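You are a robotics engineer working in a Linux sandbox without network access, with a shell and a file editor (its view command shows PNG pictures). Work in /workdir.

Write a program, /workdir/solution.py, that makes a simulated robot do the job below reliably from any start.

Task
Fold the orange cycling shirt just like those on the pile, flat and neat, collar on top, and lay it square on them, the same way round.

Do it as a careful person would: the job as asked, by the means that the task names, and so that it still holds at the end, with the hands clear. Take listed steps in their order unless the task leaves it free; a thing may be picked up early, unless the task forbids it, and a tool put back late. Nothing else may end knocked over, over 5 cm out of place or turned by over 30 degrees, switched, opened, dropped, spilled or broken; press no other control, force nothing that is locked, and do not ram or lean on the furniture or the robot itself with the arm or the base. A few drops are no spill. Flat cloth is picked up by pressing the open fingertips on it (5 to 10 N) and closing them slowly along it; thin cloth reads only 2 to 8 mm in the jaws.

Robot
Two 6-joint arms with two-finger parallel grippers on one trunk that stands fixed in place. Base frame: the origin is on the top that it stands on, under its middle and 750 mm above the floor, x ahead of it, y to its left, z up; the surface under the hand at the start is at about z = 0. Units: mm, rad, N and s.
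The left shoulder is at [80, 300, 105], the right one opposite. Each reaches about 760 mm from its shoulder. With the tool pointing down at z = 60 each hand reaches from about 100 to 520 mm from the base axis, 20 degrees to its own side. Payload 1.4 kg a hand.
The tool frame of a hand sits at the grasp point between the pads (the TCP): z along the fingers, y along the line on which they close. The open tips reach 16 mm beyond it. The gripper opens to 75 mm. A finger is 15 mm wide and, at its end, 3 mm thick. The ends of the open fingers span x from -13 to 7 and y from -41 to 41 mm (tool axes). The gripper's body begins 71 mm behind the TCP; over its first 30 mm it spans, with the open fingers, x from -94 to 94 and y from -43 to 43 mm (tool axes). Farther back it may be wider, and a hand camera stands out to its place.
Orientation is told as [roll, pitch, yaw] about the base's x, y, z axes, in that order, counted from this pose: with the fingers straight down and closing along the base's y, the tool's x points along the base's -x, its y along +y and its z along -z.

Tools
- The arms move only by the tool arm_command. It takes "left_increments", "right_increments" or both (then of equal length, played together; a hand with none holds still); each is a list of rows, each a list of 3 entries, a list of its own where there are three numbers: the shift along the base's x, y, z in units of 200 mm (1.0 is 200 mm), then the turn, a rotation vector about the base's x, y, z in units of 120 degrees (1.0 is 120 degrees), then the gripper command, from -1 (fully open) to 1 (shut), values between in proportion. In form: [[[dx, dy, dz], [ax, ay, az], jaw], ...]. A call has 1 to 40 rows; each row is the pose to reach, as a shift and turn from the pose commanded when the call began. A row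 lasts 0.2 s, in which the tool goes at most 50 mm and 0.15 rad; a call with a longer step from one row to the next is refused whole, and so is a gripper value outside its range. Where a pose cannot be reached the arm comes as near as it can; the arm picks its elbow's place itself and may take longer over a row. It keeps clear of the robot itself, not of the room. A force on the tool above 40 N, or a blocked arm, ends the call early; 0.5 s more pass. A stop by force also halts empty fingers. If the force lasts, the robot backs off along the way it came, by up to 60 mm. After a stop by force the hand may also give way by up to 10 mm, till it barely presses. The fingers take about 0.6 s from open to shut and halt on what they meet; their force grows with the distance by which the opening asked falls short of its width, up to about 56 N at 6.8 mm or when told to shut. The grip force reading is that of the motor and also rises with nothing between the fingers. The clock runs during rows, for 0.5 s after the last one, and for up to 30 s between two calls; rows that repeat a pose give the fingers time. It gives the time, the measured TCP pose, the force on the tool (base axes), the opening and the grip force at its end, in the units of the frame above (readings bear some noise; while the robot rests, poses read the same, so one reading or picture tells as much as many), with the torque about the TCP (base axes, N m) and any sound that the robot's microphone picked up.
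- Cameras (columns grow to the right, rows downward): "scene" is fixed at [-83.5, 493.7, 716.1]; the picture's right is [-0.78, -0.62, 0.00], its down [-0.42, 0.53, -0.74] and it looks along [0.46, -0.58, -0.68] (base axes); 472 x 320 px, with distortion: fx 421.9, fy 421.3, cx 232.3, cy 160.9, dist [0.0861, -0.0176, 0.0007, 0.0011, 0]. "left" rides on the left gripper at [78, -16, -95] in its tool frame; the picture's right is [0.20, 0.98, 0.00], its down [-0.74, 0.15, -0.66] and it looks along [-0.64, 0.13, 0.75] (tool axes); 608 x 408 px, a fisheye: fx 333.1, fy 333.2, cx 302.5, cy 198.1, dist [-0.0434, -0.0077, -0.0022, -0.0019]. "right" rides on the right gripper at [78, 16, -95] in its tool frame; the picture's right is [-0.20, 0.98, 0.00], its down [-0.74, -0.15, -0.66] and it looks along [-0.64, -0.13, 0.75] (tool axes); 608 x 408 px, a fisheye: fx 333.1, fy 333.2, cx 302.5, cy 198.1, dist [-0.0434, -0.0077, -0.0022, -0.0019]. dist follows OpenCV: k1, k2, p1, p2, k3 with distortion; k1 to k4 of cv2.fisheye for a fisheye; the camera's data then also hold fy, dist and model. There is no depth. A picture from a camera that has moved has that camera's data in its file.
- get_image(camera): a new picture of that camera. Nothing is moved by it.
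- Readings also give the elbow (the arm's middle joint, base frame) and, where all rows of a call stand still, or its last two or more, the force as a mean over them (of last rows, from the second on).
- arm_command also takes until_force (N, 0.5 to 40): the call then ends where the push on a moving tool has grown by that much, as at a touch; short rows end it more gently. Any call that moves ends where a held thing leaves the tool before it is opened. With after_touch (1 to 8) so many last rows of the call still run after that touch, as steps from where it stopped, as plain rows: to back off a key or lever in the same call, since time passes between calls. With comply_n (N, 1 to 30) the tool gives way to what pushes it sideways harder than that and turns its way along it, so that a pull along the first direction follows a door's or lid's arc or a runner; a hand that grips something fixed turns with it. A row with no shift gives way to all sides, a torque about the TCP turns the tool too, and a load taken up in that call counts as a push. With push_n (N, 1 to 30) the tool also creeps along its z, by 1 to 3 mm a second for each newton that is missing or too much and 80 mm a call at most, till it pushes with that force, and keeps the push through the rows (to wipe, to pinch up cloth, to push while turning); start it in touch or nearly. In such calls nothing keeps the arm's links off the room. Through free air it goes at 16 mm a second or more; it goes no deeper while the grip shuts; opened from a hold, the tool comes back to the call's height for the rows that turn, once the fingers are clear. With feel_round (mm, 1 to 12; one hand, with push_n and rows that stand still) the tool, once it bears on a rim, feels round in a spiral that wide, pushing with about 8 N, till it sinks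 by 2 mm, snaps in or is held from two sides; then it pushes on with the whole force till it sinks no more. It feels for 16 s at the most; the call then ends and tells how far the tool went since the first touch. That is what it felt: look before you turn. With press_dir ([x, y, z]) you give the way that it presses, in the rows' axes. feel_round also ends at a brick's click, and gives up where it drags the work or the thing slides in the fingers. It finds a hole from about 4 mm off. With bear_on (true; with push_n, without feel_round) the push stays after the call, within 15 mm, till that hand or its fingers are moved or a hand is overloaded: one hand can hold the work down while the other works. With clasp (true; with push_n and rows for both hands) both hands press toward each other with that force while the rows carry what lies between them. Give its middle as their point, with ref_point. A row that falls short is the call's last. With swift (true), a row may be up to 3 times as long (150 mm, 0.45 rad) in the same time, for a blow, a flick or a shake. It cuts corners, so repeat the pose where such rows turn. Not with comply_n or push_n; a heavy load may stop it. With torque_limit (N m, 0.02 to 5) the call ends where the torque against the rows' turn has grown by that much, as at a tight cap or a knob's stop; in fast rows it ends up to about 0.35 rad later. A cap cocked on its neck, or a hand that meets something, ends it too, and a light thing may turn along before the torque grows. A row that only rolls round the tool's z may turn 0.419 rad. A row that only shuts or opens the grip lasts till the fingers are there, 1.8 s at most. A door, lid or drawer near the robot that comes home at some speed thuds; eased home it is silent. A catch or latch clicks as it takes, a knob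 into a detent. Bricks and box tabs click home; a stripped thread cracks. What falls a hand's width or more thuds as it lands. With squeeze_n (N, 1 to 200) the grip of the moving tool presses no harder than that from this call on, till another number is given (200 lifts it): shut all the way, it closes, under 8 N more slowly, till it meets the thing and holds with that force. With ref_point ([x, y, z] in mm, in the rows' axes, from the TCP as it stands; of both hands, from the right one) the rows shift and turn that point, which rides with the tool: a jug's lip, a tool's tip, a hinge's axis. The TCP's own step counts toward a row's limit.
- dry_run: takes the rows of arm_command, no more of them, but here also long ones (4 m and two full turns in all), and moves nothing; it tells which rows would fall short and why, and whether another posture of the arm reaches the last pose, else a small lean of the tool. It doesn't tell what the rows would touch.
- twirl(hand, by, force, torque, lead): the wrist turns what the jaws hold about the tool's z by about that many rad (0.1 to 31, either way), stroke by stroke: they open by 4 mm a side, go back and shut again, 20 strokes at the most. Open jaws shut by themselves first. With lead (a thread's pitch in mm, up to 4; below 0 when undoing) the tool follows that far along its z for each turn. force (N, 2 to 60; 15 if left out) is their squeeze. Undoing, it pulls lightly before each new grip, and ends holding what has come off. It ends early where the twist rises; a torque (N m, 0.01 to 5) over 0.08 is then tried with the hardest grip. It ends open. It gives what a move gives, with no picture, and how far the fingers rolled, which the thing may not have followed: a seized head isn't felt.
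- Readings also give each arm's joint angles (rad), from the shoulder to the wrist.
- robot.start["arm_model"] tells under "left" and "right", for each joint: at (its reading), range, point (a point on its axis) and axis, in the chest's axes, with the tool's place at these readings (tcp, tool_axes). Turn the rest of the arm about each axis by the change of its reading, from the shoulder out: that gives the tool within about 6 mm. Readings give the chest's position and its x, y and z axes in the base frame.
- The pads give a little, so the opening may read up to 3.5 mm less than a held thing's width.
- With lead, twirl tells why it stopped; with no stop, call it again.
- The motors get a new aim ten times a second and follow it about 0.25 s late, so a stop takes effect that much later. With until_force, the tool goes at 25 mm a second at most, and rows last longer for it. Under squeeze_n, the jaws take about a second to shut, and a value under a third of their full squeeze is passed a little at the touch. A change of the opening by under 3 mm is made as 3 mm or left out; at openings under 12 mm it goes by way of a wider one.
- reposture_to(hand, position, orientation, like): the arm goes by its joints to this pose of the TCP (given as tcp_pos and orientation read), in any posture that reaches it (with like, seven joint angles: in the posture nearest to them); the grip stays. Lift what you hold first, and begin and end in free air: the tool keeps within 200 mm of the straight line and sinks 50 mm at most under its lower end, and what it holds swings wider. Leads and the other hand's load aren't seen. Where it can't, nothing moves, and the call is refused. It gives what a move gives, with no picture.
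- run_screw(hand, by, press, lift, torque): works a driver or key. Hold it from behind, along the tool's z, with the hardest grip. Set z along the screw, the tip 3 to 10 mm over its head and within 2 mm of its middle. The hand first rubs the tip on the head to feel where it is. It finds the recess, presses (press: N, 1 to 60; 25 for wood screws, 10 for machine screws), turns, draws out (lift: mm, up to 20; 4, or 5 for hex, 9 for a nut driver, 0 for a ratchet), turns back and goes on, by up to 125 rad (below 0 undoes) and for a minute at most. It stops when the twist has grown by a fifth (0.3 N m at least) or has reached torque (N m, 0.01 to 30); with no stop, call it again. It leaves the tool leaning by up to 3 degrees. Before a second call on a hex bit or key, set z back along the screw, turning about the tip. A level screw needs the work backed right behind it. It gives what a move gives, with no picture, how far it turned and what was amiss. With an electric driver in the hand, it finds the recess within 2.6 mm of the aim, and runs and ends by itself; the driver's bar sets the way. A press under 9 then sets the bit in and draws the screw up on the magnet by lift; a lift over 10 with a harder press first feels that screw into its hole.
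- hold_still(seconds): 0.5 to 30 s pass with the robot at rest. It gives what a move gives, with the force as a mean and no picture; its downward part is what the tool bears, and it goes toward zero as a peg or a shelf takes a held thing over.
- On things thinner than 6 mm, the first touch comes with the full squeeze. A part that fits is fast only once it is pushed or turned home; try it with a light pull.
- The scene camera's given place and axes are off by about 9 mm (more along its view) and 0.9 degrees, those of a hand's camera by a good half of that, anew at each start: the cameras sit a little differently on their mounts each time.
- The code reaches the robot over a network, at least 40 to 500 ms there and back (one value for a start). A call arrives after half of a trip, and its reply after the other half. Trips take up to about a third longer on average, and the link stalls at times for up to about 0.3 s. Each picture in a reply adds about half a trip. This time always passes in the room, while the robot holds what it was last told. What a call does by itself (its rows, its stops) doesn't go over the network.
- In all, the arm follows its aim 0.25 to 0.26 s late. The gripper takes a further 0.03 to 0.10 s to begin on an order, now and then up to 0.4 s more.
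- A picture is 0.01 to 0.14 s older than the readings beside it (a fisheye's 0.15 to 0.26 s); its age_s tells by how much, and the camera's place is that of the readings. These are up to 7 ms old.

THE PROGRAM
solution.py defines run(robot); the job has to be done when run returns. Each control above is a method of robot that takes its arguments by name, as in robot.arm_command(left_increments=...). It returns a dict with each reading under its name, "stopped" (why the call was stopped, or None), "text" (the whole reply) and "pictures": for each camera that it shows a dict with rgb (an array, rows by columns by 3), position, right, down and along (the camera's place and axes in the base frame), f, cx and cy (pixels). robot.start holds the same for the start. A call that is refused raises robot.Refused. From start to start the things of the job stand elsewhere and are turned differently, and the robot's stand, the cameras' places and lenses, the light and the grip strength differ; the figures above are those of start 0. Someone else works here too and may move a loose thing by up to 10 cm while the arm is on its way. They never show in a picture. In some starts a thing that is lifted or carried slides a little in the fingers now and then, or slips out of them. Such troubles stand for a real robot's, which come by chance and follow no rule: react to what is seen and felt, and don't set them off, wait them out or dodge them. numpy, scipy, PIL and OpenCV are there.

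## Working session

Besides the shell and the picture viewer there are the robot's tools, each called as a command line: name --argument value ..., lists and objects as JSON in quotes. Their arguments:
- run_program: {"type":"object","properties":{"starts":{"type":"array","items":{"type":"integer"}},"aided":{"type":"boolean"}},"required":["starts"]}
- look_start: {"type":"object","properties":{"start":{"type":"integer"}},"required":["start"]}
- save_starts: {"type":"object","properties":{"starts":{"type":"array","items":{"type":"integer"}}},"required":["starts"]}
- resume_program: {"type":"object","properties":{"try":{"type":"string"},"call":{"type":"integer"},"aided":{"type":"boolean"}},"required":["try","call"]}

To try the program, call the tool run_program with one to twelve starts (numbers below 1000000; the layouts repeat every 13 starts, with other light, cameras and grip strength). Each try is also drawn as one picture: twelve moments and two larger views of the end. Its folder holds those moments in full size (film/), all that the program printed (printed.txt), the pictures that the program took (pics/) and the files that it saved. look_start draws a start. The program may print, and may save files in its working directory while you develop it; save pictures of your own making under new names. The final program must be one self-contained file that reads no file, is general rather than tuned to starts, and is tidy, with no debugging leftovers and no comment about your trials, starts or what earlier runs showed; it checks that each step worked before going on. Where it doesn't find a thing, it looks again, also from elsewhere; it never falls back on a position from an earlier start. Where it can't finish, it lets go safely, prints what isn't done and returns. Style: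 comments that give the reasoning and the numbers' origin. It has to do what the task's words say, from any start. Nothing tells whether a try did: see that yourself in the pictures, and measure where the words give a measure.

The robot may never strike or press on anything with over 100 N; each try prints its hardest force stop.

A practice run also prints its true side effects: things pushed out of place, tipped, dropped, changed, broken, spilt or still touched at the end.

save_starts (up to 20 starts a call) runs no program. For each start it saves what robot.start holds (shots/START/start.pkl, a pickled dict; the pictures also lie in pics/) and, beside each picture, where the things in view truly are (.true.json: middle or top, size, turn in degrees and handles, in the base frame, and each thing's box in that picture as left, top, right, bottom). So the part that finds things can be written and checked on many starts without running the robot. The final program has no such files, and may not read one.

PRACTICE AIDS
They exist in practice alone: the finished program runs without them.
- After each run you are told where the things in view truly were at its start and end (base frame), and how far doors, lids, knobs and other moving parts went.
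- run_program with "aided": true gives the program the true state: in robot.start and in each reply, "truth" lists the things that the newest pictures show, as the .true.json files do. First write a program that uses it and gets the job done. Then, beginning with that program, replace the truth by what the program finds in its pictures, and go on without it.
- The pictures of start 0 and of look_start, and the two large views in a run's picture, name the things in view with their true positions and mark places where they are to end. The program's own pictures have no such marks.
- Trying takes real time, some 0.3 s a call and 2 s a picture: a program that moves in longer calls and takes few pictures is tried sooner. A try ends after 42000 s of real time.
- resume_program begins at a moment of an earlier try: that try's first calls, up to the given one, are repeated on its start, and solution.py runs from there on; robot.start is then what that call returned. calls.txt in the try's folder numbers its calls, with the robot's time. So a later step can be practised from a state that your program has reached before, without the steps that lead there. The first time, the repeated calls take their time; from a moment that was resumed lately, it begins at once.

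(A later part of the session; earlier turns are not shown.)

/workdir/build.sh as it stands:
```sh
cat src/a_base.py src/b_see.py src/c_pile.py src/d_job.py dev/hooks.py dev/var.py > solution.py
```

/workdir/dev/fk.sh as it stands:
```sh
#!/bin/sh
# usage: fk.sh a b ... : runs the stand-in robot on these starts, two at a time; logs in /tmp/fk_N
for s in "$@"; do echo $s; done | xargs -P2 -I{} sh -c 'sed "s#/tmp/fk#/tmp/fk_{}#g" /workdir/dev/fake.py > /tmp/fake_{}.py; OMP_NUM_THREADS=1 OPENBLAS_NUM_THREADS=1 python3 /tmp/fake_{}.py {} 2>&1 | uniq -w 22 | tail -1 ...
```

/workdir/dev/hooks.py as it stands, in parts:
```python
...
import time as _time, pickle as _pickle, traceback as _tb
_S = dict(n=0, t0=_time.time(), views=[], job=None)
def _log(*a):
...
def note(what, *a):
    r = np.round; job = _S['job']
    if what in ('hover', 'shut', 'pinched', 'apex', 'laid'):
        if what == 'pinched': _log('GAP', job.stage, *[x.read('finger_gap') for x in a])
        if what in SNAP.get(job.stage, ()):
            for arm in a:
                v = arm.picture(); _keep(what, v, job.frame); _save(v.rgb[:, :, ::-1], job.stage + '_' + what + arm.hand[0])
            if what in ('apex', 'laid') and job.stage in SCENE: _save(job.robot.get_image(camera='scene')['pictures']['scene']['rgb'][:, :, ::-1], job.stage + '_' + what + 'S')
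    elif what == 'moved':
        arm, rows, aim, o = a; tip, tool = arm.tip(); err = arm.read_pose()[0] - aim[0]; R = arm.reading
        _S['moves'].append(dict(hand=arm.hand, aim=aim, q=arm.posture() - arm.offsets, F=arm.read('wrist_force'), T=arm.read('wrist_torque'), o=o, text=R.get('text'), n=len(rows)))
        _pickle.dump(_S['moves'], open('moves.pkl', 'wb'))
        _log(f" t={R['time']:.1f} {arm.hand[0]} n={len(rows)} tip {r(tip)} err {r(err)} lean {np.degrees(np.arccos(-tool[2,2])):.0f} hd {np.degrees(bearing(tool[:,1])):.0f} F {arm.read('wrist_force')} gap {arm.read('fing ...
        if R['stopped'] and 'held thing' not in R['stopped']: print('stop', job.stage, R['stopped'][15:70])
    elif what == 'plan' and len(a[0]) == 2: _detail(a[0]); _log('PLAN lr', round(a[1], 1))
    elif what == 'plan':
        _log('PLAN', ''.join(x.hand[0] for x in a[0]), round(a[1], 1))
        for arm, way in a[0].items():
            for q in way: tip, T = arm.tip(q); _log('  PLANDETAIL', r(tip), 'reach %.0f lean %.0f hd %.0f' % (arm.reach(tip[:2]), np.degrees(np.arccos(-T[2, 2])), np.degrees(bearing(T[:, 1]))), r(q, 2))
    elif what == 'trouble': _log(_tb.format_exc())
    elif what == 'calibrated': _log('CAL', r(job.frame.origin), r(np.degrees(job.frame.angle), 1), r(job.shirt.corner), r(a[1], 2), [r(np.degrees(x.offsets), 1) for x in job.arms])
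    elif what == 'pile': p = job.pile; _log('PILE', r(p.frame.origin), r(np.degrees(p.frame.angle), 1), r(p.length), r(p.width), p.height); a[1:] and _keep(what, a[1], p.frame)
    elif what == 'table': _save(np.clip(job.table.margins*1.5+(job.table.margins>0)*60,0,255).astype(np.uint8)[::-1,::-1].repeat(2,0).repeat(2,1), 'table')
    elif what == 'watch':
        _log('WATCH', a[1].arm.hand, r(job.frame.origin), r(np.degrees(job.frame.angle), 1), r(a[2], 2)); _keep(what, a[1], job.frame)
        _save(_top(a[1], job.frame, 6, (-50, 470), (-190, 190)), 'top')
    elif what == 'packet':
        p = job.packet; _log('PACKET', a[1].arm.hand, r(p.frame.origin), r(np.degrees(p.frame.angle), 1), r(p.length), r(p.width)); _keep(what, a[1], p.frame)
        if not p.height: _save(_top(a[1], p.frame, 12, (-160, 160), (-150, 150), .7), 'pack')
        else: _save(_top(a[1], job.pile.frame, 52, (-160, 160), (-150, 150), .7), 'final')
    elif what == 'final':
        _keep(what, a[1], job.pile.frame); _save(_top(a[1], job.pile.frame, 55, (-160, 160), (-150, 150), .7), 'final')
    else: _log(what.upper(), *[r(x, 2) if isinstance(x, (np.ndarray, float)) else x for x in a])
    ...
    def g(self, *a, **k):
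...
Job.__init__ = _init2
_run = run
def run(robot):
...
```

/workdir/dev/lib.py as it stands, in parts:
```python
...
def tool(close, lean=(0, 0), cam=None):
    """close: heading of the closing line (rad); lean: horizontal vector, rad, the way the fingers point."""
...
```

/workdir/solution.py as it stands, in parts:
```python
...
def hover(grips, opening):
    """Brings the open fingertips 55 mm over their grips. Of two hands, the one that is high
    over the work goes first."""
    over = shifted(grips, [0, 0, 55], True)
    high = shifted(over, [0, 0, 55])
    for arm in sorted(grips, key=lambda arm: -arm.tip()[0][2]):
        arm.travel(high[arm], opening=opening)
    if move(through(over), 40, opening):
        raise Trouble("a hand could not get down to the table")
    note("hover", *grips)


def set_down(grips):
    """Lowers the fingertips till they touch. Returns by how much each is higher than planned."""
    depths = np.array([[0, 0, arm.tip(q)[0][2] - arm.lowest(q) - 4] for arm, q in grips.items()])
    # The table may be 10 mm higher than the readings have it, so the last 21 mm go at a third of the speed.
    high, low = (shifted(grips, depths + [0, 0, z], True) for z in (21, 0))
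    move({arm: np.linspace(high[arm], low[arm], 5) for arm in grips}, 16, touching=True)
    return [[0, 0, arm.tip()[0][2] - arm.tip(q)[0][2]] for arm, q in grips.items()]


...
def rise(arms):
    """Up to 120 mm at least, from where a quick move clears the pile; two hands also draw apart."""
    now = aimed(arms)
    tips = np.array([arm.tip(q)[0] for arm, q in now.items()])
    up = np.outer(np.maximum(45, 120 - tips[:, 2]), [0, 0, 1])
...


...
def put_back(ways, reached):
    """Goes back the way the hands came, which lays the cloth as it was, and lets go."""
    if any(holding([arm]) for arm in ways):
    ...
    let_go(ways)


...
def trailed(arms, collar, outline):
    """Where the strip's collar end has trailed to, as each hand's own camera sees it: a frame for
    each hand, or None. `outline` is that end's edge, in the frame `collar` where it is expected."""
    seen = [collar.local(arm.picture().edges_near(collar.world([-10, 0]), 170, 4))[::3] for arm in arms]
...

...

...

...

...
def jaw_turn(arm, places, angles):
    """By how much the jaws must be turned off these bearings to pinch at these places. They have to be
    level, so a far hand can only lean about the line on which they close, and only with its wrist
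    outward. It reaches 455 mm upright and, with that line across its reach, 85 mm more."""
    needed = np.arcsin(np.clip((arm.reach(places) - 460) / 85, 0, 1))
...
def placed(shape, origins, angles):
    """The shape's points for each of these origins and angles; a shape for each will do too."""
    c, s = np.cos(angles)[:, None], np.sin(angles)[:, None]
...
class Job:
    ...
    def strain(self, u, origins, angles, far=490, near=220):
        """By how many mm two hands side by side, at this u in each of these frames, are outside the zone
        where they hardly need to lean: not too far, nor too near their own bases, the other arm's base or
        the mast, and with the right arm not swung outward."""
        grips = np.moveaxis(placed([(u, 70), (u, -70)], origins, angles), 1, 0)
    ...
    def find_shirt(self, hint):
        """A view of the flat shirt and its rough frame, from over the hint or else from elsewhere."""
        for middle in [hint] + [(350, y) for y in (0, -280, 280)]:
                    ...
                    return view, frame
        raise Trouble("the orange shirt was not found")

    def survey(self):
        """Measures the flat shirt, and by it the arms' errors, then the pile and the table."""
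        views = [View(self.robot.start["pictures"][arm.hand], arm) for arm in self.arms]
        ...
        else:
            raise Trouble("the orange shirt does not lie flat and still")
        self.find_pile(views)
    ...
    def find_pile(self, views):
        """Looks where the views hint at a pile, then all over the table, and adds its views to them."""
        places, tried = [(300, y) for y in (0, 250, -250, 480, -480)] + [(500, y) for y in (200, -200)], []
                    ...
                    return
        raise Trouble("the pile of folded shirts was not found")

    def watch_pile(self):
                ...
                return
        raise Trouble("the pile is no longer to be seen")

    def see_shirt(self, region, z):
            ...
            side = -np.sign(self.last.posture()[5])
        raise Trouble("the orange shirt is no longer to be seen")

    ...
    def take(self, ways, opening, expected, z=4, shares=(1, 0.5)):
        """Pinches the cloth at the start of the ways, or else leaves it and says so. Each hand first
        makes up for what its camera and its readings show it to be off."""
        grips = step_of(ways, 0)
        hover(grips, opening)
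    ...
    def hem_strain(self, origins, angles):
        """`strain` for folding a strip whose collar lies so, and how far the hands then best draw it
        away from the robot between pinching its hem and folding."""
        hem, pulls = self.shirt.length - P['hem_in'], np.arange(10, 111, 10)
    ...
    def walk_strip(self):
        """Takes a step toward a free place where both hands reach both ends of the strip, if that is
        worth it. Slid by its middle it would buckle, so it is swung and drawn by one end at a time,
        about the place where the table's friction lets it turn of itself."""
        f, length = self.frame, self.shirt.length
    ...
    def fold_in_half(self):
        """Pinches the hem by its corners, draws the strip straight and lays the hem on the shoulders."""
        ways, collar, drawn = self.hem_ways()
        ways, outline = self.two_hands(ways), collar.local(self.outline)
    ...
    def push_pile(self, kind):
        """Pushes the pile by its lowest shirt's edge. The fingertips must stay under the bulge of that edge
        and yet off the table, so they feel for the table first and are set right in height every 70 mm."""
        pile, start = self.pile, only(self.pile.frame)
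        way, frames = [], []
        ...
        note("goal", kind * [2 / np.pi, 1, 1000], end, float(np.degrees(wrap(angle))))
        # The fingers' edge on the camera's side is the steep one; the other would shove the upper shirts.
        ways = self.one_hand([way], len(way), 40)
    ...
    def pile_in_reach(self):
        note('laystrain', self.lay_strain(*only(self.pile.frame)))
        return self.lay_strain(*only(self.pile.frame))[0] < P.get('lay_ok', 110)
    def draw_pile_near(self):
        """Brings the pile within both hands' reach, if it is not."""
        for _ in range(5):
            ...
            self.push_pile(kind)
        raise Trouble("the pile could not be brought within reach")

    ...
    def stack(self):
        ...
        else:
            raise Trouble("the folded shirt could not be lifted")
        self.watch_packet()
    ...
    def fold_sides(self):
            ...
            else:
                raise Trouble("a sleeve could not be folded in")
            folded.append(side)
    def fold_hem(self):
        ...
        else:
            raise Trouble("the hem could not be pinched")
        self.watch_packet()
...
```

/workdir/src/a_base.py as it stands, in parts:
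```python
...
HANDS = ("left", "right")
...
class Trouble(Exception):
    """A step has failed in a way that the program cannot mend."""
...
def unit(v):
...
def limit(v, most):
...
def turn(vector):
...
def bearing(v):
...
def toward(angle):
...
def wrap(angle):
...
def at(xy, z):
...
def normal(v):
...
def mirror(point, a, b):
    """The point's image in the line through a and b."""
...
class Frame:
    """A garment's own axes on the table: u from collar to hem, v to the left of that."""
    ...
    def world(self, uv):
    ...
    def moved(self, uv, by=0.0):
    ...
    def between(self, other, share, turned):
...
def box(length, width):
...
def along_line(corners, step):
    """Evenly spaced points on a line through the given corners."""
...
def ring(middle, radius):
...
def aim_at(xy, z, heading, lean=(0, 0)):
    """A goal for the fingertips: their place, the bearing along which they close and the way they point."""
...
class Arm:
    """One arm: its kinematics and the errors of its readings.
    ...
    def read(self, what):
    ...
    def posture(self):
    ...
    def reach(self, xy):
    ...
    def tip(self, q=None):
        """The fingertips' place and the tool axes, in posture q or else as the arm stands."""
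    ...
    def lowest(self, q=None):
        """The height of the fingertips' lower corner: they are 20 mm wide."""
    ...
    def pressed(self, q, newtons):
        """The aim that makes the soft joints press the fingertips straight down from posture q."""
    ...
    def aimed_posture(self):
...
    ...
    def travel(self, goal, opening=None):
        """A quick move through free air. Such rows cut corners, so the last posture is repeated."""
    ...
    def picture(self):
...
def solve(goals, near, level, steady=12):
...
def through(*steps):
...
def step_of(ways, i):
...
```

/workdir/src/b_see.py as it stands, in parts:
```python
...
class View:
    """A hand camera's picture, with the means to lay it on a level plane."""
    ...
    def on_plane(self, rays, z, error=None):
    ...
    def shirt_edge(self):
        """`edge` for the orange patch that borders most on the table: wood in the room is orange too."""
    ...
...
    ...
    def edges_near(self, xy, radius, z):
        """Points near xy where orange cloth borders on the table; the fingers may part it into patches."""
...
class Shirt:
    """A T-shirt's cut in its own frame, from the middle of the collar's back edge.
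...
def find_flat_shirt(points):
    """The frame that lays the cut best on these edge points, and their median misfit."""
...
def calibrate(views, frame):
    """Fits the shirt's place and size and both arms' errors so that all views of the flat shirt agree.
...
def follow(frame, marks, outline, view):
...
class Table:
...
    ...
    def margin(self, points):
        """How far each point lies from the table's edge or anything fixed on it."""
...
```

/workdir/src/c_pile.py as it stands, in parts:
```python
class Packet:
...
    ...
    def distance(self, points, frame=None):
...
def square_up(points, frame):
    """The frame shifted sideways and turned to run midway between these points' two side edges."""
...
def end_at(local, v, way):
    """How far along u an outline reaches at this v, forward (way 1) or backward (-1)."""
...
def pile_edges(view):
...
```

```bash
        """The posture that was last commanded, from which the next call's rows count."""
        q = self.posture() - self.offsets
        for _ in range(6):
            place, tool, points, axes = self.chain(q)
            J = np.vstack([np.cross(axes, place - points).T, 200 * axes.T])
            error = np.r_[self.aim[0] - place, 200 * turn_vector(self.aim[1] @ tool.T)]
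            q = q + np.linalg.solve(J.T @ J + 10 * np.eye(6), J.T @ error)
        return q + self.offsets

    def row_count(self, a, b, length, swing):
        """How many rows lead from posture a to b, each of `length` mm and `swing` rad at most."""
        poses = [self.chain(q)[:2] for q in np.linspace(a, b, 9)]
        eighths = [max(np.linalg.norm(p[0] - o[0]) / length, np.linalg.norm(turn_vector(p[1] @ o[1].T)) / swing)
                   for o, p in zip(poses, poses[1:])]
        return int(np.ceil(8 * max(eighths)))

    def clearance(self, way):
        """The least gap to the other arm, as that stands now, on a way through these postures."""
        other = self.other.guarded(self.other.posture())
        return min(gaps(self.guarded(q), other).min()
                   for a, b in zip(way, way[1:]) for q in np.linspace(a, b, 13)[1:])

    def free_way(self, goal):
        """Straight, or else round the other arm by the best of some detours, outward or upward."""
        now = self.posture()
        ways = [[now, goal]]
        if self.clearance(ways[0]) < 30:
            for q in (now, goal):
                swung = np.r_[max(q[0] - 0.35, min(q[0], -0.2)), q[1:]]
                moved = [shifted({self: q}, [x, self.side * y, z])[self]
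                         for x, y, z in ((0, 70, 30), (60, 50, 30), (0, 40, 90), (0, 170, 30))]
                ways += [[now, via, goal] for via in [swung] + moved]
        return max(ways, key=lambda way: min(self.clearance(way), 30))[1:]

    def travel(self, goal, opening=None):
        """A quick move through free air. Such rows cut corners, so the last posture is repeated."""
        for _ in range(3):
            stopped = move({self: self.free_way(goal) + [goal]}, 125, opening, swift=True)
            if stopped != HELD_BACK:
                break
            # Halfway to its rest the arm is clear of its joints' ends and of the other arm.
            move({self: [(self.posture() + self.rest) / 2]}, 45)
        if stopped:
            raise Trouble(f"the {self.hand} arm was stopped on its way ({stopped})")

    def park(self):
        """Drawn up and swung outward, out of the other arm's way and view."""
        if np.abs(self.posture() - self.rest).max() > 0.2:
            self.travel(self.rest)

    def view_posture(self, points, side):
        """The high posture whose camera sees the points best. The wrist is rolled far over, to this
        `side` or (if 0) to either, since only then the camera looks down past the fingers."""
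        free, now, best = free_field(self.hand, 14), self.posture(), None
        # Swinging the points about the base tries all angles of the first joint at once.
        swings = np.arange(max(-1.0, self.low[0] + 0.1), 1.6, 0.06)
        c, s = np.cos(swings)[:, None], -self.side * np.sin(swings)[:, None]
        x, y = (points - self.base).T
        swung = np.stack([c * x + s * y + self.base[0], c * y - s * x + self.base[1], 0 * c * x], -1)
        for (shoulder, elbow), (yaw, roll), way in itertools.product(
                ((-0.15, 0.95), (0.0, 0.9), (0.25, 0.78), (0.1, 1.1), (0.5, 0.78)),
                ((0.55, 1.3), (0.35, 1.6), (0.3, 1.9), (0.1, 1.95), (-0.1, 1.95)), (side,) if side else (1, -1)):
            q = np.array([0, shoulder, elbow, 1.43, np.pi / 2 - way * yaw, way * roll])
            place, tool = self.chain(q)[:2]
            eye = place + tool @ self.camera
            seen = pick(free, project(self.lens, (swung - eye) @ tool @ self.camera_axes.T))
            steep = (eye[2] / np.linalg.norm(swung - eye, axis=-1)).min(1)
            score = 4 * seen.mean(1) + steep - 0.015 * abs(q[5] - now[5])
            for hand_part in (eye, place + tool @ [44, 0, -165.0]):
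                dx, dy = hand_part[:2] - self.base
                score -= self.base[0] + c[:, 0] * dx - s[:, 0] * dy < 170       # stay well ahead of the mast
            if not best or score.max() > best[0]:
                best = score.max(), np.r_[swings[score.argmax()], q[1:]]
        return np.clip(best[1], self.low + self.offsets, self.high + self.offsets)

    def picture(self):
        return View(self.robot.get_image(camera=self.hand)["pictures"][self.hand], self)

    def look(self, points, side=0):
        self.travel(self.view_posture(np.asarray(points, float), side), opening=0)
        return self.picture()


def gaps(left, right):
    """The gap between each sphere of one arm and each of the other."""
    return np.linalg.norm(left[:, None] - right, axis=-1) - Arm.RADII[:, None] - Arm.RADII


def solve(goals, near, level, steady=12):
    """The step, for one arm or both, that best meets their goals, and what is left of the misfit."""
    arms = list(goals)
    misread = [arm.guarded(near[arm]) - arm.spheres(*arm.chain(near[arm])) for arm in arms]
    first = np.concatenate([near[arm] for arm in arms])
    low = np.concatenate([arm.low + arm.offsets for arm in arms])
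    high = np.concatenate([arm.high + arm.offsets for arm in arms])

    def misfit(x):
        errors, spheres = zip(*(arm.misfit(q, goals[arm], level) for arm, q in zip(arms, x.reshape(-1, 6))))
        guarded = np.add(spheres, misread)
        if len(arms) == 2:
            # The gap covers the spheres' 15 mm and nearly 10 mm that each arm may stray. Staying
            # `steady`, near the last postures, keeps the way from there short.
            gap = np.minimum(gaps(*guarded), gaps(*spheres) + 10)
            errors += (np.maximum((40 if level else 35) - gap, 0).ravel(), steady * (x - first))
        else:
            errors += ([max(32 - gaps(guarded[0], arms[0].other.resting_spheres).min(), 0)],)
        return np.concatenate(errors)

    fit = least_squares(misfit, np.clip(first, low + 1e-3, high - 1e-3), bounds=(low, high),
                        ftol=1e-4, xtol=1e-4, max_nfev=40)
    return dict(zip(arms, fit.x.reshape(-1, 6))), np.sqrt(2 * fit.cost)


def shifted(step, by, level=False):
    """The step with the fingertips moved by so much (all alike, or a row for each arm) and the hands
    turned no more than they must."""
    goals = {}
    for (arm, q), shift in zip(step.items(), np.broadcast_to(by, (len(step), 3))):
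        tip, tool = arm.tip(q)
        goals[arm] = tip + shift, bearing(tool[:, 1]), tool[:, 2]
    return solve(goals, step, level)[0]


def through(*steps):
    return {arm: [step[arm] for step in steps] for arm in steps[0]}


def step_of(ways, i):
    return {arm: way[i] for arm, way in ways.items()}


def plan(goals, level=1, flipping=0):
    """The ways through each arm's goals, the first `level` of them level, with the jaws whichever way
    round suits the whole way best. Also gives the worst misfit, or `flipping` if a flip costs more."""
    best = None
    for flips in itertools.product((0, np.pi), repeat=len(goals)):
        steps, worst = [], flipping * any(flips)
        for i, row in enumerate(zip(*goals.values())):
            wanted = {arm: (tip, heading + flip, pointing)
                      for arm, flip, (tip, heading, pointing) in zip(goals, flips, row)}
            near = steps[-1] if steps else {arm: solve({arm: goal}, {arm: arm.guess(goal)}, True)[0][arm]
                                            for arm, goal in wanted.items()}
            step, cost = solve(wanted, near, i < level, 12 if steps else 0)
            steps.append(step)
            worst = max(worst, cost * (1.5 if i < level else 1))
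            if best and worst > best[1]:
                break
        else:
            best = through(*steps), worst
    return best


def kept_apart(first, last, halvings=3):
    """The steps from the first to the last. Where two wrists would come too near halfway, as when one
    passes round the other, there are steps between at which the hands lean apart."""
    if len(first) == 2 and halvings:
        middle = {arm: (first[arm] + last[arm]) / 2 for arm in first}
        *ends, halfway = (gaps(*(arm.guarded(q) for arm, q in step.items())).min() for step in (first, last, middle))
        if halfway < min(*ends, 33) - 4:
            middle = shifted(middle, [(arm.tip(first[arm])[0] + arm.tip(last[arm])[0]) / 2 - arm.tip(q)[0]
                                      for arm, q in middle.items()])
            note("apart", float(halfway), halvings)
            return kept_apart(first, middle, halvings - 1) + kept_apart(middle, last, halvings - 1)
    return [last]


def move(ways, length, opening=None, touching=False, swift=False):
    """Leads one arm or both along their ways, in time with each other and in rows of `length` mm at
    most. `opening` may be a list, with one for each step. Returns why the robot stopped, or None."""
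    arms = list(ways)
    robot, now = arms[0].robot, {arm: arm.aimed_posture() for arm in arms}
    openings = np.broadcast_to(arms[0].opening if opening is None else opening, len(ways[arms[0]]))
    jaws, rows = arms[0].opening if np.ndim(opening) else openings[0], []
    swing = 0.39 if swift else 0.13     # a little under the limits of a row
    for i, wanted in enumerate(openings):
        for then in kept_apart(now, step_of(ways, i)):
            n = max(1, *(arm.row_count(now[arm], then[arm], length, swing) for arm in arms))
            rows += [([now[arm] + (then[arm] - now[arm]) * share for arm in arms], jaws + (wanted - jaws) * share)
                     for share in np.arange(1, n + 1) / n]
            now, jaws = then, wanted
    for first in range(0, len(rows), 40):
        increments, aims = {arm.hand + "_increments": [] for arm in arms}, {}
        for postures, jaws in rows[first:first + 40]:
            for arm, q in zip(arms, postures):
                place, tool = aims[arm] = arm.chain(q - arm.offsets)[:2]
                increments[arm.hand + "_increments"].append([
                    ((place - arm.aim[0]) / 200).tolist(),
                    (turn_vector(tool @ arm.aim[1].T) / np.radians(120)).tolist(),
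                    float(np.clip(1 - 2 * jaws / FULL_OPENING, -1, 1))])
        try:
            reading = robot.arm_command(**increments, swift=swift)
        except robot.Refused as refusal:
            return str(refusal)
        stopped = reading["stopped"]
        for arm, (place, tool) in aims.items():
            arm.reading, arm.opening = reading, jaws
            got, got_tool = arm.read_pose()
            note("moved", arm, rows, (place, tool), swift)
            if reading["stopped"]:
                arm.aim = got, got_tool
            elif touching:
                arm.aim = place, tool
            else:
                # Joint friction explains so many mm and rad, and more with cloth in tow. Beyond that
                # the robot has moved its aim, to keep the arm clear of itself.
                play, angle = (np.array([6, 6, 11]), 0.03) if swift else (15, 0.06)
                arm.aim = (got + np.clip(place - got, -play, play),
                           turn(limit(turn_vector(tool @ got_tool.T), angle)) @ got_tool)
                if np.linalg.norm(place - got) > 40:
                    stopped = stopped or HELD_BACK
        if stopped:
            return stopped
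    return None
E
cat > src/b_see.py <<'E'


# ---------------------------------------------------------------- seeing

def project(lens, rays):
    """Pixels of directions in a fisheye camera's own axes."""
    k = lens["dist"]
    r = np.hypot(rays[..., 0], rays[..., 1]) + 1e-9
    t = np.minimum(np.arctan2(r, rays[..., 2]), 1.45)
    scale = t * (1 + t**2 * (k[0] + t**2 * (k[1] + t**2 * (k[2] + t**2 * k[3])))) / r
    return np.stack([lens["cx"] + lens["f"] * rays[..., 0] * scale,
                     lens["cy"] + lens["fy"] * rays[..., 1] * scale], -1)


def unproject(lens, pixels):
    K = np.array([[lens["f"], 0, lens["cx"]], [0, lens["fy"], lens["cy"]], [0, 0, 1.0]])
    flat = cv2.fisheye.undistortPoints(pixels.reshape(-1, 1, 2).astype(float), K, np.array(lens["dist"], float))
    return np.c_[flat[:, 0], np.ones(len(pixels))]


def pick(image, pixels):
    """The image's values at these pixels, or at its rim for those beyond it."""
    column, row = np.moveaxis(pixels.round().astype(int), -1, 0)
    return image[row.clip(0, image.shape[0] - 1), column.clip(0, image.shape[1] - 1)]


@functools.lru_cache(None)
def free_field(hand, margin):
    """Where a hand camera's picture shows neither its rim nor the shut fingers. These ride with the
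    camera, so their outline is fixed; the left hand's is the mirror image of the right one's."""
    free = np.zeros((408, 608), np.uint8)
    cv2.circle(free, (302, 198), 330, 1, -1)
    fingers = np.array([(303, 148), (321, 148), (345, 205), (424, 300), (424, 315), (466, 315), (480, 408),
                        (165, 408), (170, 345), (218, 335), (222, 290), (285, 205)])
    cv2.fillPoly(free, [fingers if hand == "right" else fingers * [-1, 1] + [605, 0]], 0)
    return cv2.erode(free, np.ones((2 * margin + 1,) * 2), borderValue=0) > 0


def colours(rgb):
    """Hue in degrees, saturation and value from 0 to 1, after taking out the camera's colour cast
    (judged by the bright, pale pixels, which are mostly table)."""
    image = cv2.GaussianBlur(rgb.astype(np.float32), (0, 0), 0.8)
    pale = (image.min(2) > 0.75 * image.max(2)) & (image.min(2) > 120)
    if pale.sum() > 2000:
        white = np.median(image[pale], axis=0)
        image *= white.mean() / white
    return np.moveaxis(cv2.cvtColor(image / 255, cv2.COLOR_RGB2HSV), -1, 0)


def is_orange(rgb):
    """The hues reach from the red of its shaded folds to short of yellow."""
    hue, saturation, value = colours(rgb)
    return ((hue < 33) | (hue > 352)) & (saturation > 0.36) & (value > 0.25)


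def blobs(mask):
    """Outlines, in pixels, of the mask's sizeable patches, the largest first."""
    mask = cv2.morphologyEx(mask.astype(np.uint8), cv2.MORPH_OPEN, np.ones((3, 3)))
    found = cv2.findContours(mask, cv2.RETR_EXTERNAL, cv2.CHAIN_APPROX_NONE)[0]
    return [c[:, 0].astype(float) for c in sorted(found, key=cv2.contourArea, reverse=True)
            if cv2.contourArea(c) > 1500]


class View:
    """A hand camera's picture, with the means to lay it on a level plane."""

    def __init__(self, picture, arm):
        self.rgb, self.lens, self.arm = picture["rgb"], picture, arm
        self.read_place = np.array(picture["position"], float)
        self.read_axes = np.array([picture["right"], picture["down"], picture["along"]], float)
        _, tool, points, axes = arm.chain(arm.posture() - arm.offsets)
        # How the camera turns and shifts with the six joint offsets and the six of its mount.
        self.sway = np.block([[axes.T, tool, np.zeros((3, 3))],
                              [np.cross(axes, self.read_place - points).T, np.zeros((3, 3)), tool]])
        self.shut = arm.opening < 5

    def pose(self, error=None):
        """The camera's place and axes, set right by this turn and shift or else by the arm's calibration."""
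        if error is None:
            error = self.sway @ np.r_[self.arm.offsets, self.arm.mount]
        return self.read_place + error[3:], self.read_axes @ turn(error[:3]).T

    def on_plane(self, rays, z, error=None):
        place, axes = self.pose(error)
        d = rays @ axes
        return place[:2] + d[:, :2] * ((z - place[2]) / np.minimum(d[:, 2], -0.05))[:, None]

    def pixels(self, xy):
        """Where these places on the table are in the picture."""
        place, axes = self.pose()
        return project(self.lens, (np.insert(xy, 2, 0, axis=-1) - place) @ axes.T)

    def shows(self, xy):
        return pick(free_field(self.arm.hand, 6), self.pixels(xy))

    def edge(self, outline):
        """Rays to an outline, set to a fraction of a pixel, which of them are the thing's own edge
        (and not the picture's or a finger's), and which have the pale table beside them."""
        tangent = np.roll(outline, -3, 0) - np.roll(outline, 3, 0)
        across = tangent[:, ::-1] * [-1, 1] / (np.hypot(*tangent.T)[:, None] + 1e-9)
        probe = outline[:, None] + across[:, None] * np.arange(-4, 4.1, 0.5)[:, None]
        colour = np.stack([map_coordinates(self.rgb[..., i].astype(float), [probe[..., 1], probe[..., 0]],
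                                           order=1, mode="nearest") for i in range(3)], -1)
        # The edge lies where the colour has gone half the way from the inner to the outer one.
        inner, outer = colour[:, :2].mean(1), colour[:, -2:].mean(1)
        change = (outer - inner)[:, None]
        share = ((colour - inner[:, None]) * change).sum(-1) / ((change * change).sum(-1) + 1)
        rays = unproject(self.lens, outline + across * (4.25 - 0.5 * share.clip(0, 1).sum(1))[:, None].clip(-2, 2))
        if self.shut:
            own = pick(free_field(self.arm.hand, 4), outline)
        else:       # open fingers are known by being dark
            own = (outer.max(1) > 110) & (np.abs(outline - [303.5, 203.5]) < [298, 198]).all(1)
        near = np.linalg.norm(self.on_plane(rays, 0) - [300, 0], axis=1) < 800
        return rays, own, own & near & (outer.min(1) > 90) & (outer.min(1) > 0.7 * outer.max(1))

    def orange_edges(self):
        return [self.edge(outline) for outline in blobs(is_orange(self.rgb))[:6]]

    def shirt_edge(self):
        """`edge` for the orange patch that borders most on the table: wood in the room is orange too."""
        return max((e for e in self.orange_edges() if e[2].sum() > 60), key=lambda e: e[2].sum(), default=None)

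    def flat_outline(self):
        """Points on the flat shirt's edge."""
        edge = self.shirt_edge()
        return np.zeros((0, 2)) if edge is None else self.on_plane(edge[0][edge[1]], Shirt.THICKNESS)

    def edges_near(self, xy, radius, z):
        """Points near xy where orange cloth borders on the table; the fingers may part it into patches."""
        rays = np.vstack([np.zeros((0, 3))] + [rays[table] for rays, _, table in self.orange_edges()])
        points = self.on_plane(rays, z)
        return points[np.linalg.norm(points - xy, axis=1) < radius]


class Shirt:
    """A T-shirt's cut in its own frame, from the middle of the collar's back edge.

    The numbers are half the outline of this kind of shirt: collar, shoulder, cuff, armpit and hem
    corner. `stretch` fits them to the one on the table."""

    CUT = np.array([(0, 0), (-2, 23), (-8, 42), (-17, 53), (-5, 66), (28, 147), (62, 210), (94, 260),
                    (187, 203), (170, 165), (433, 165)], float)
    THICKNESS = 2.5

    def __init__(self, stretch=(1, 1)):
        self.half = self.CUT * stretch
        self.outline = np.vstack([self.half[::-1], self.half[1:] * [1, -1]])
        self.top, self.length, self.cuff = self.half[3, 0], self.half[-1, 0], self.half[7:9]


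def find_flat_shirt(points):
    """The frame that lays the cut best on these edge points, and their median misfit."""
    points = points[::max(1, len(points) // 120)]
    outline, middle, fits = Shirt().outline, (points.min(0) + points.max(0)) / 2, []
    for angle in np.arange(0, 2 * np.pi, np.pi / 8):
        fit = least_squares(lambda x: edge_distance(Frame(x[:2], x[2]).local(points), outline),
                            np.r_[middle - 200 * toward(angle), angle], loss="soft_l1", f_scale=8,
                            x_scale=[1, 1, 0.005], max_nfev=25)
        fits.append((fit.cost, Frame(fit.x[:2], wrap(fit.x[2])), np.median(np.abs(fit.fun))))
    return min(fits, key=lambda f: f[0])[1:]


def calibrate(views, frame):
    """Fits the shirt's place and size and both arms' errors so that all views of the flat shirt agree.

    Sets the arms' offsets and mounts; returns the shirt's frame, its cut and the worst view's misfit."""
    seen = [(view, view.shirt_edge()) for view in views]
    seen = [(view, edge[0][edge[2]][::4]) for view, edge in seen if edge is not None]
    # Expected sizes of the unknowns: the shirt's five, twelve for each arm (the joints' add up to the
    # stated 2 to 6 degrees at the hand) and six for each view, for the joints' play.
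    arm_spread = np.r_[np.radians([1, 1, 1.5, 1.5, 1.5, 2.5, 0.4, 0.4, 0.4]), 3, 3, 3]
    view_spread = np.r_[np.radians([0.3] * 3), 1.5, 1.5, 1.5]
    spread = np.r_[100, 100, 0.3, 0.01, 0.01, arm_spread, arm_spread, np.tile(view_spread, len(seen))]
    x = np.zeros(len(spread))

    def misfit(view, rays, y):
        points = frame.moved(y[:2], y[2]).local(view.on_plane(rays, Shirt.THICKNESS, y[5:]))
        return edge_distance(points, Shirt(1 + y[3:5]).outline)

    # Gauss-Newton steps that trust the edges ever more, down to about a pixel on the table.
    nudges = np.diag(np.r_[0.1, 0.1, [2e-4] * 6, 0.1, 0.1, 0.1])
    for noise in (12, 8, 6, 5, 4, 3, 3, 2, 2, 1.5, 1.5, 1.5):
        curvature, pull, errors = np.diag(spread**-2), x / spread**2, []
        for i, (view, rays) in enumerate(seen):
            mix = np.zeros((11, len(x)))
            mix[:5, :5] = np.eye(5)
            first = 5 + 12 * HANDS.index(view.arm.hand)
            mix[5:, first:first + 12] = view.sway
            mix[5:, 29 + 6 * i:35 + 6 * i] = np.eye(6)
            y = mix @ x
            error = misfit(view, rays, y)
            J = np.array([(misfit(view, rays, y + d) - error) / d.sum() for d in nudges]).T @ mix
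            # Points far worse than most of their view count for little.
            errors.append(np.median(np.abs(error)))
            trusted = max(noise, 2.5 * errors[-1])
            weight = 1 / (1 + (error / trusted)**2)**2 / max(noise, 0.3 * trusted)**2
            curvature += J.T @ (J * weight[:, None])
            pull += J.T @ (error * weight)
        x -= np.linalg.solve(curvature, pull)
    for view, _ in seen:
        first = 5 + 12 * HANDS.index(view.arm.hand)
        view.arm.offsets, view.arm.mount = x[first:first + 6], x[first + 6:first + 12]
    return frame.moved(x[:2], x[2]), Shirt(1 + x[3:5]), max(errors)


def follow(frame, marks, outline, view):
    """The frame moved so that those of its marks that the view shows lie on the outline."""
    tree = cKDTree(outline)

    def misfit(x):
        places = frame.moved(x[:2], x[2]).world(marks)
        # A hidden mark counts as a fair miss, so that it neither drags the frame nor is a refuge.
        return np.where(view.shows(places), tree.query(places)[0], 12)

    # Someone may have moved the shirt by up to 100 mm.
    guesses = sorted(itertools.product(range(-100, 101, 20), range(-100, 101, 20), (-0.15, 0, 0.15)),
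                     key=lambda x: np.minimum(misfit(x), 25).sum())
    fit = min((least_squares(misfit, x, loss="cauchy", f_scale=5, x_scale=[1, 1, 0.005], max_nfev=30)
               for x in [(0, 0, 0)] + guesses[:5]), key=lambda fit: fit.cost)
    return frame.moved(fit.x[:2], fit.x[2])


class Table:
    """A map, in cells of 10 mm, of where the views show the pale table or the flat shirt on it."""

    CELLS = np.stack(np.meshgrid(np.arange(0, 800, 10.0), np.arange(-800, 800, 10.0), indexing="ij"), -1)

    def __init__(self, views, pile):
        votes = np.zeros(self.CELLS.shape[:2])
        for view in views:
            eye, (_, saturation, value) = view.pose()[0], colours(view.rgb)
            bare = pick((saturation < 0.25) & (value > 0.45) | is_orange(view.rgb), view.pixels(self.CELLS))
            steep = np.linalg.norm(self.CELLS - eye[:2], axis=-1) < 1.5 * eye[2]
            votes += (view.shut & steep & view.shows(self.CELLS)) * np.where(bare, 1.1, -1)
        # The pile hides the table under and just behind it.
        free = np.pad((votes > 0) | (pile.distance(self.CELLS) < 25), 1).astype(np.uint8)
        free = cv2.morphologyEx(free, cv2.MORPH_CLOSE, np.ones((3, 3)))
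        self.margins = 10 * cv2.distanceTransform(free, cv2.DIST_L2, 3) - 5

    def margin(self, points):
        """How far each point lies from the table's edge or anything fixed on it."""
        return pick(self.margins, ((points - self.CELLS[0, 0]) / 10 + 1)[..., ::-1])
E
cat > src/c_pile.py <<'E'


class Packet:
    """A folded shirt: its frame (from its middle, u from the collar to the fold), its size, and a
    height: for the pile that of its top, for the orange shirt that of what it lies on."""

    THICKNESS = 21.0    # of a folded shirt; the bulge of its edge lies half as high

    def __init__(self, frame, length, width, height=0.0):
        self.frame, self.length, self.width, self.height = frame, length, width, height

    def distance(self, points, frame=None):
        beyond = np.abs((frame or self.frame).local(points)) - [self.length / 2, self.width / 2]
        return np.linalg.norm(np.maximum(beyond, 0), axis=-1)


def side_lines(local):
    """Slope and offset of the left and right edges of a long patch, from the middle of its length."""
    u0, u1 = local[:, 0].min(), local[:, 0].max()
    middle = local[np.abs(local[:, 0] - (u0 + u1) / 2) < 0.33 * (u1 - u0)]
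    centre = (middle[:, 1].min() + middle[:, 1].max()) / 2
    return [np.polyfit(*middle[side * (middle[:, 1] - centre) > 0].T, 1) for side in (1, -1)]


def width_of(local):
    left, right = side_lines(local)
    return left[1] - right[1]


def square_up(points, frame):
    """The frame shifted sideways and turned to run midway between these points' two side edges."""
    for _ in range(2):
        left, right = side_lines(frame.local(points))
        frame = frame.moved([0, (left[1] + right[1]) / 2], np.arctan((left[0] + right[0]) / 2))
    return frame


def end_at(local, v, way):
    """How far along u an outline reaches at this v, forward (way 1) or backward (-1)."""
    half = local[way * (local[:, 0] - local[:, 0].mean()) >= 0]
    off = np.abs(half[:, 1] - v)
    return way * (way * half[off <= max(7, off.min()), 0]).max()


def fit_packet(points, height=0.0):
    """The packet whose outline these points are, and the depth of the collar's notch, which tells
    that end from the fold. The collar's two points stand 0.27 of the width off the middle."""
    centre, size, degrees = cv2.minAreaRect(points.astype(np.float32))
    frame = square_up(points, Frame(centre, np.radians(degrees + (90 if size[1] > size[0] else 0))))
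    u, v = frame.local(points).T
    width = width_of(frame.local(points))

    def notch(way):
        middle, wings = np.abs(v) < 0.08 * width, np.abs(np.abs(v) - 0.27 * width) < 0.1 * width
        if not middle.any() or not wings.any():
            return 0.0
        return np.mean([(way * u[wings & (s * v > 0)]).max(initial=0) for s in (1, -1)]) - (way * u[middle]).max()

    depths = notch(-1), notch(1)
    frame = frame.moved([(u.min() + u.max()) / 2, 0], 0 if depths[0] > depths[1] else np.pi)
    return Packet(frame, np.ptp(u), width, height), max(depths) - min(depths)


def refit_packet(points, expected):
    """The orange packet by its outline. Where the hem hides the collar's notch, it is taken to lie
    roughly as expected. Its ends leave out a stray corner and the bulge of the fold."""
    packet, notch = fit_packet(points)
    note("notch", float(notch), float(np.degrees(expected.frame.seen(packet.frame)[1])))
    frame = square_up(points, packet.frame if notch > 8 else expected.frame)
    near, far = np.percentile(frame.local(points)[:, 0], [1, 92])
    frame = frame.moved([(near + far) / 2, 0])
    return Packet(frame, far - near, width_of(frame.local(points)), expected.height)


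def pile_edges(view):
    """For each coloured patch, other than orange, that stands on the table: rays to the top shirt's
    own edge, going by the patch's chief colour, and the share of that edge which is in sight."""
    hue, saturation, value = colours(view.rgb)
    coloured = (saturation > 0.3) & (value > 0.15) & ~is_orange(view.rgb)
    for outline in blobs(coloured)[:8]:
        if view.edge(outline)[2].mean() < 0.3:
            continue
        patch = cv2.fillPoly(np.zeros(hue.shape, np.uint8), [outline.astype(np.int32)], 1).astype(bool) & coloured
        chief = np.argmax(np.histogram(hue[patch], 24, (0, 360))[0]) * 15 + 7.5
        for top in blobs(patch & (np.abs(wrap(np.radians(hue - chief))) < 0.7))[:1]:
            rays, own, _ = view.edge(top)
            yield rays[own], own.mean()


def see_pile(view, height):
    """The pile, if it is so high and this view shows the whole edge of a folded shirt with its collar."""
    for rays, whole in pile_edges(view):
        if whole > 0.97 and len(rays) > 50:
            points = view.on_plane(rays, height - Packet.THICKNESS / 2)
            size = cv2.minAreaRect(points.astype(np.float32))[1]
            if min(size) > 120 and max(size) < 330:
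                pile, notch = fit_packet(points, height)
                if notch > 6:
                    return pile
    return None


def pile_height(views, piles, shirt):
    """The pile's true height, in whole shirts, from how long it looks at the height taken for it:
    a folded shirt's outline is half as long as the flat one's, less 5 mm for the turn."""
    heights, bulge = [], Packet.THICKNESS / 2
    for view, pile in zip(views, piles):
        eye = view.pose()[0][2] + bulge
        heights.append(eye - (eye - pile.height) * ((shirt.length - shirt.top) / 2 - 5) / pile.length)
    note("height", np.array(heights))
    # The hands lay the shirt from just over the pile; cloth that is a little too low does no harm.
    return Packet.THICKNESS * max(2, int(np.mean(heights) / Packet.THICKNESS + 0.25))
E
grep -h "HEIGHT" runs/02[12]*/log.txt | tr '\n' ' '
```

```text
HEIGHT [42.63 41.01] HEIGHT [44.43 43.6 ] HEIGHT [41.12 38.67] HEIGHT [44.36 38.44] HEIGHT [46.28 43.8 ] HEIGHT [43.7  45.18] HEIGHT [39.44 41.82] HEIGHT [43.72 41.92] HEIGHT [43.97 40.33] HEIGHT [38.71 39.23] HEIGHT [42.95 36.11] HEIGHT [43.26 40.27] HEIGHT [41.91 41.1 ] HEIGHT [44.2  42.38] HEIGHT [45.05 40.06] HEIGHT [45.04 42.93] HEIGHT [43.88 39.88] HEIGHT [37.55 39.07] HEIGHT [39.35 36.47] HEIGHT [43.04 41.41] HEIGHT [44.03 41.66] HEIGHT [42.95 39.09] HEIGHT [41.49 39.81] HEIGHT [41.54 39.79] 
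```

```bash
cd /workdir && python3 - <<'E'
p='src/c_pile.py'; s=open(p).read()
s=s.replace('''    # The hands lay the shirt from just over the pile; cloth that is a little too low does no harm.
    return Packet.THICKNESS * max(2, int(np.mean(heights) / Packet.THICKNESS + 0.25))''','''    return Packet.THICKNESS * max(2, round(np.mean(heights) / Packet.THICKNESS))''')
open(p,'w').write(s)
E
cat > src/d_job.py <<'E'


# ---------------------------------------------------------------- handling cloth

PINCH_FORCE = 10    # the upper end of the force with which flat cloth is to be picked up
SLIDE_FORCE = 8     # the pads then hold the cloth far better than the table does
ONE_PLY = 1.55      # one ply, doubled by the pinch, reads 1.3 in the jaws; the shirt's two read 2.4 or more
TOO_THICK = 14      # the folded shirt reads 8 at most, so more than this is something else
HALF_SPAN = 62      # two hands that lean 20 degrees apart can pinch twice this from each other


def arc(start, end, headings, height, z_end, shares, bulge=(0, 0)):
    """Goals that turn a flap over, at these shares of the way and at its end. Cloth does not stretch,
    so the height must keep the tips inside the half circle about the crease."""
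    return [aim_at(start + (end - start) * f + np.sin(np.pi * f) * np.asarray(bulge),
                   10 + (z_end - 10) * f + (height - (10 + z_end) / 2) * np.sin(np.pi * f)**0.8,
                   headings[0] + (headings[1] - headings[0]) * f) for f in (*shares, 1.0)]


def flat(shifts):
    """Shifts along the table, in three dimensions."""
    return np.pad(np.atleast_2d(shifts), ((0, 0), (0, 1)))


def amend(ways, i, shifts):
    for arm, q in shifted(step_of(ways, i), flat(shifts)).items():
        ways[arm][i] = q


def pressing(step, newtons):
    return {arm: arm.pressed(q, newtons) for arm, q in step.items()}


def aimed(arms):
    return {arm: arm.aimed_posture() for arm in arms}


def holding(arms, least=0.5, most=np.inf):
    return all(arm.opening < 5 and least < arm.read("finger_gap") < most for arm in arms)


def hover(grips, opening):
    """Brings the open fingertips 55 mm over their grips. Of two hands, the higher one goes first."""
    over = shifted(grips, [0, 0, 55], True)
    high = shifted(over, [0, 0, 55])
    for arm in sorted(grips, key=lambda arm: -arm.tip()[0][2]):
        arm.travel(high[arm], opening=opening)
    if move(through(over), 40, opening):
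        raise Trouble("a hand could not get down to the table")
    note("hover", *grips)


def set_down(grips):
    """Lowers the fingertips till they touch. Returns by how much each is higher than planned."""
    depths = np.array([[0, 0, arm.tip(q)[0][2] - arm.lowest(q) - 4] for arm, q in grips.items()])
    # The table may be 10 mm higher than the readings have it, so the last 21 mm go at a third of the speed.
    high, low = (shifted(grips, depths + [0, 0, z], True) for z in (21, 0))
    move({arm: np.linspace(high[arm], low[arm], 5) for arm in grips}, 16, touching=True)
    return [[0, 0, arm.tip()[0][2] - arm.tip(q)[0][2]] for arm, q in grips.items()]


def pinch(grips, opening):
    """Presses the hovering fingertips on the cloth, closes them slowly and lifts a little. Tells
    whether each hand has more than one ply, and only cloth."""
    touch = shifted(grips, set_down(grips), True)
    # A slight tremor in the force keeps the joints from sticking.
    rows = through(*(pressing(touch, PINCH_FORCE + 0.6 * (-1)**i) for i in range(15)))
    move(rows, 16, [opening, *np.linspace(opening, 0, 13), 0], touching=True)
    note("shut", *grips)
    if not holding(grips, most=TOO_THICK):
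        return False
    move(through(shifted(grips, [0, 0, 24], True)), 14, 0)
    note("pinched", *grips)
    return holding(grips, ONE_PLY)


def rise(arms):
    """Up to 120 mm at least, from where a quick move clears the pile; two hands also draw apart."""
    now = aimed(arms)
    tips = np.array([arm.tip(q)[0] for arm, q in now.items()])
    up = np.outer(np.maximum(45, 120 - tips[:, 2]), [0, 0, 1])
    move(through(shifted(now, up / 2), shifted(now, up + (tips - tips.mean(0)) * [0.25, 0.25, 0])), 35)


def let_go(arms, forward=(0, 0), opening=30, iron=0):
    """Opens while moving on by `forward`, half the opening or more, so that no finger rakes the flap
    back, strokes it flat for another `iron` mm and rises."""
    now, forward = aimed(arms), at(forward, 0)
    clear = forward + iron * unit(forward)
    steps = [shifted(now, by) for by in (forward / 2, forward, clear, clear + [0, 0, 14])]
    move(through(*steps), 15, [opening / 2] + [opening] * 3)
    rise(arms)


def let_down(arms):
    """Lowers what the hands hold, to just over the pile's height, and lets go."""
    now = aimed(arms)
    move(through(shifted(now, [[0, 0, min(0, 75 - arm.tip(q)[0][2])] for arm, q in now.items()])), 25)
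    let_go(arms)


def put_back(ways, reached):
    """Goes back the way the hands came, which lays the cloth as it was, and lets go."""
    if any(holding([arm]) for arm in ways):
        steps = [step_of(ways, i) for i in range(reached, 0, -1)]
        move(through(*steps, shifted(step_of(ways, 0), [0, 0, 12])), 25, 0)
    let_down(ways)


def carry(ways, length, first, last=None, swift=False):
    """Moves held cloth along a part of the ways and says so, or else puts it back: if a hand has lost
    it or the way is barred."""
    lead = next(iter(ways))
    for _ in range(3):
        stopped = move({arm: way[first:last] for arm, way in ways.items()}, length, 0, swift=swift)
        if not stopped and holding(ways):
            return True
        first += int(np.argmin([np.linalg.norm(lead.tip(q)[0] - lead.tip()[0]) for q in ways[lead][first:last]]))
        note("stopped", stopped, first)
        if not holding(ways):
            break
    put_back(ways, first)
    return False


def displacement(arm, expected, z):
    """How far the cloth's edges round a hovering hand lie from the expected ones, as its own camera
    sees them, or None if they are not there at all."""
    seen = arm.picture().edges_near(arm.tip()[0][:2], 120, z)[::3]
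    if len(seen) < 12:
        note("inplace", arm.hand, len(seen))
        return None
    tree = cKDTree(expected)
    # The small second term keeps the shift along a straight edge, which cannot be seen, at zero.
    # Counting from 100 makes the solver's relative nudges 1 mm, about the edge points' spacing.
    fit = least_squares(lambda d: np.r_[tree.query(seen - d + 100)[0], 0.3 * (d - 100)], [100.0, 100.0],
                        loss="cauchy", f_scale=4, diff_step=0.01)
    note("inplace", arm.hand, len(seen), fit.x - 100, float(np.median(fit.fun[:-2])))
    return fit.x - 100 if np.median(fit.fun[:-2]) < 5 and np.linalg.norm(fit.x - 100) < 28 else None


def trailed(arms, collar, outline):
    """Where the strip's collar end has trailed to, as each hand's own camera sees it: a frame for
    each hand, or None. `outline` is that end's edge, in the frame `collar` where it is expected."""
    seen = [collar.local(arm.picture().edges_near(collar.world([-10, 0]), 170, 4))[::3] for arm in arms]
    seen, tree = [points[points[:, 0] < 95] for points in seen], cKDTree(outline)

    def frames(x):
        return [Frame(x[:2] + own, x[2]) for own in x[3:].reshape(2, 2)]

    def misfit(x):
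        # The strip swings about its hem, 400 mm away, and the cameras disagree by a few mm only.
        return np.r_[np.concatenate([tree.query(f.local(points))[0] for f, points in zip(frames(x), seen)]),
                     0.1 * x[0], 0.2 * (x[1] + 400 * x[2]), 0.8 * x[3:]]

    fits = [least_squares(lambda x: misfit(x - 100), 100 + np.r_[u, v, -v / 400, 0, 0, 0, 0], loss="cauchy", f_scale=4,
                          diff_step=[0.01, 0.01, 5e-5] + [0.01] * 4, x_scale=[1, 1, 0.01, 1, 1, 1, 1], max_nfev=30)
            for u in (-15, 15) for v in (-25, 0, 25)]
    fit = min(fits, key=lambda fit: fit.cost)
    note("trailed", [len(points) for points in seen], np.sum(fit.fun[:-6] < 4), fit.x - 100)
    if np.sum(fit.fun[:-6] < 4) <= 25 or np.abs(fit.x[:2] - 100).max() >= 55:
        return None
    return [collar.moved(f.origin, f.angle) for f in frames(fit.x - 100)]


def jaw_turn(arm, places, angles):
    """By how much the jaws must be turned off these bearings to pinch at these places. They have to be
    level, so a far hand can only lean about the line on which they close, and only with its wrist
    outward. It reaches 460 mm upright and, with that line across its reach, 85 mm more."""
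    needed = np.arcsin(np.clip((arm.reach(places) - 460) / 85, 0, 1))
    off = arm.side * wrap(angles - bearing((places - arm.base).T))
    return arm.side * np.where(needed > 0, np.clip(needed - off, 0, np.pi / 2), 0)


# ---------------------------------------------------------------- making room

def placed(shape, origins, angles):
    """The shape's points for each of these origins and angles; a shape for each will do too."""
    c, s = np.cos(angles)[:, None], np.sin(angles)[:, None]
    u, v = np.moveaxis(np.asarray(shape, float), -1, 0)
    return origins[:, None] + np.stack([c * u - s * v, s * u + c * v], -1)


def only(frame):
    return frame.origin[None], np.array([frame.angle])


def walked(frame, kinds, share):
    """Where the strip is after a share of these slides: the u at which it is pressed, the u about
    which it turns, how far it is drawn along and by how much it turns."""
    _, pivot, far, by = kinds.T
    by = share * by
    ahead = share * far * np.sinc(by / 2 / np.pi) * toward(frame.angle + by / 2)
    shifts = np.outer(frame.axes[0], pivot) + ahead - pivot * toward(frame.angle + by)
    return frame.origin + shifts.T, frame.angle + by


def pushed(pile, frame, kinds, share, gap):
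    """Where the pile is after a share of these pushes (bearing in its frame, length, curvature), and
    the fingertips `gap` behind it. They slip along its side, so it only goes ahead, like a cart."""
    way, far, bend = kinds.T
    by = share * far * bend
    origins = frame.origin + (share * far * np.sinc(by / 2 / np.pi) * toward(frame.angle + way + by / 2)).T
    # Friction resists a curve with the force times 6000 mm^2 (between the values for a slab that bears
    # evenly and at its corners) times the curvature; the fingertips stand that far off the middle.
    depth = np.where(np.abs(np.cos(way)) > 0.5, pile.length, pile.width) / 2 + 10 + gap
    tips = placed(np.c_[-depth, -6000 * bend][:, None], origins, frame.angle + way + by)[:, 0]
    return origins, frame.angle + by, tips


def best_move(frame, kinds, outcomes, cost):
    """The first of the one or two moves of these kinds that lead where `cost` is least, their own
    effort included, or None if it is best to stay."""
    plans = [(cost(*only(frame))[0], None)]
    ends, turns, efforts = outcomes(frame)
    for kind, end, angle, effort, left in zip(kinds, ends, turns, efforts, cost(ends, turns)):
        if np.isfinite(effort):
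            then_ends, then_turns, then = outcomes(Frame(end, angle))
            plans.append((effort + min(left, 12 + (then + cost(then_ends, then_turns)).min()), kind))
    note("steps", float(plans[0][0]), float(min(p[0] for p in plans)))
    return min(plans, key=lambda p: p[0])[1]


# ---------------------------------------------------------------- the job

# The sleeves' creases, outward from the pile's edge. The turn of the cloth uses up a few mm at the
# shoulder. The hem flares when the shirt hangs, so it is folded narrower, to stay under the shoulders.
CREASE_AT_SHOULDER, CREASE_AT_HEM = 6, -22
HEM_DEPTH = 17      # the grips lie so far in from the hem: half the opening of 30 and a margin
HEM_SHORT = 25      # the pinched cloth unrolls when let go, so the hands stop so far short of the collar
HEM_IRON = 24       # and stroke on for that length
FOLD_OPENING = 44   # wide enough for one fingertip to stand beyond the fold, so that all layers are taken
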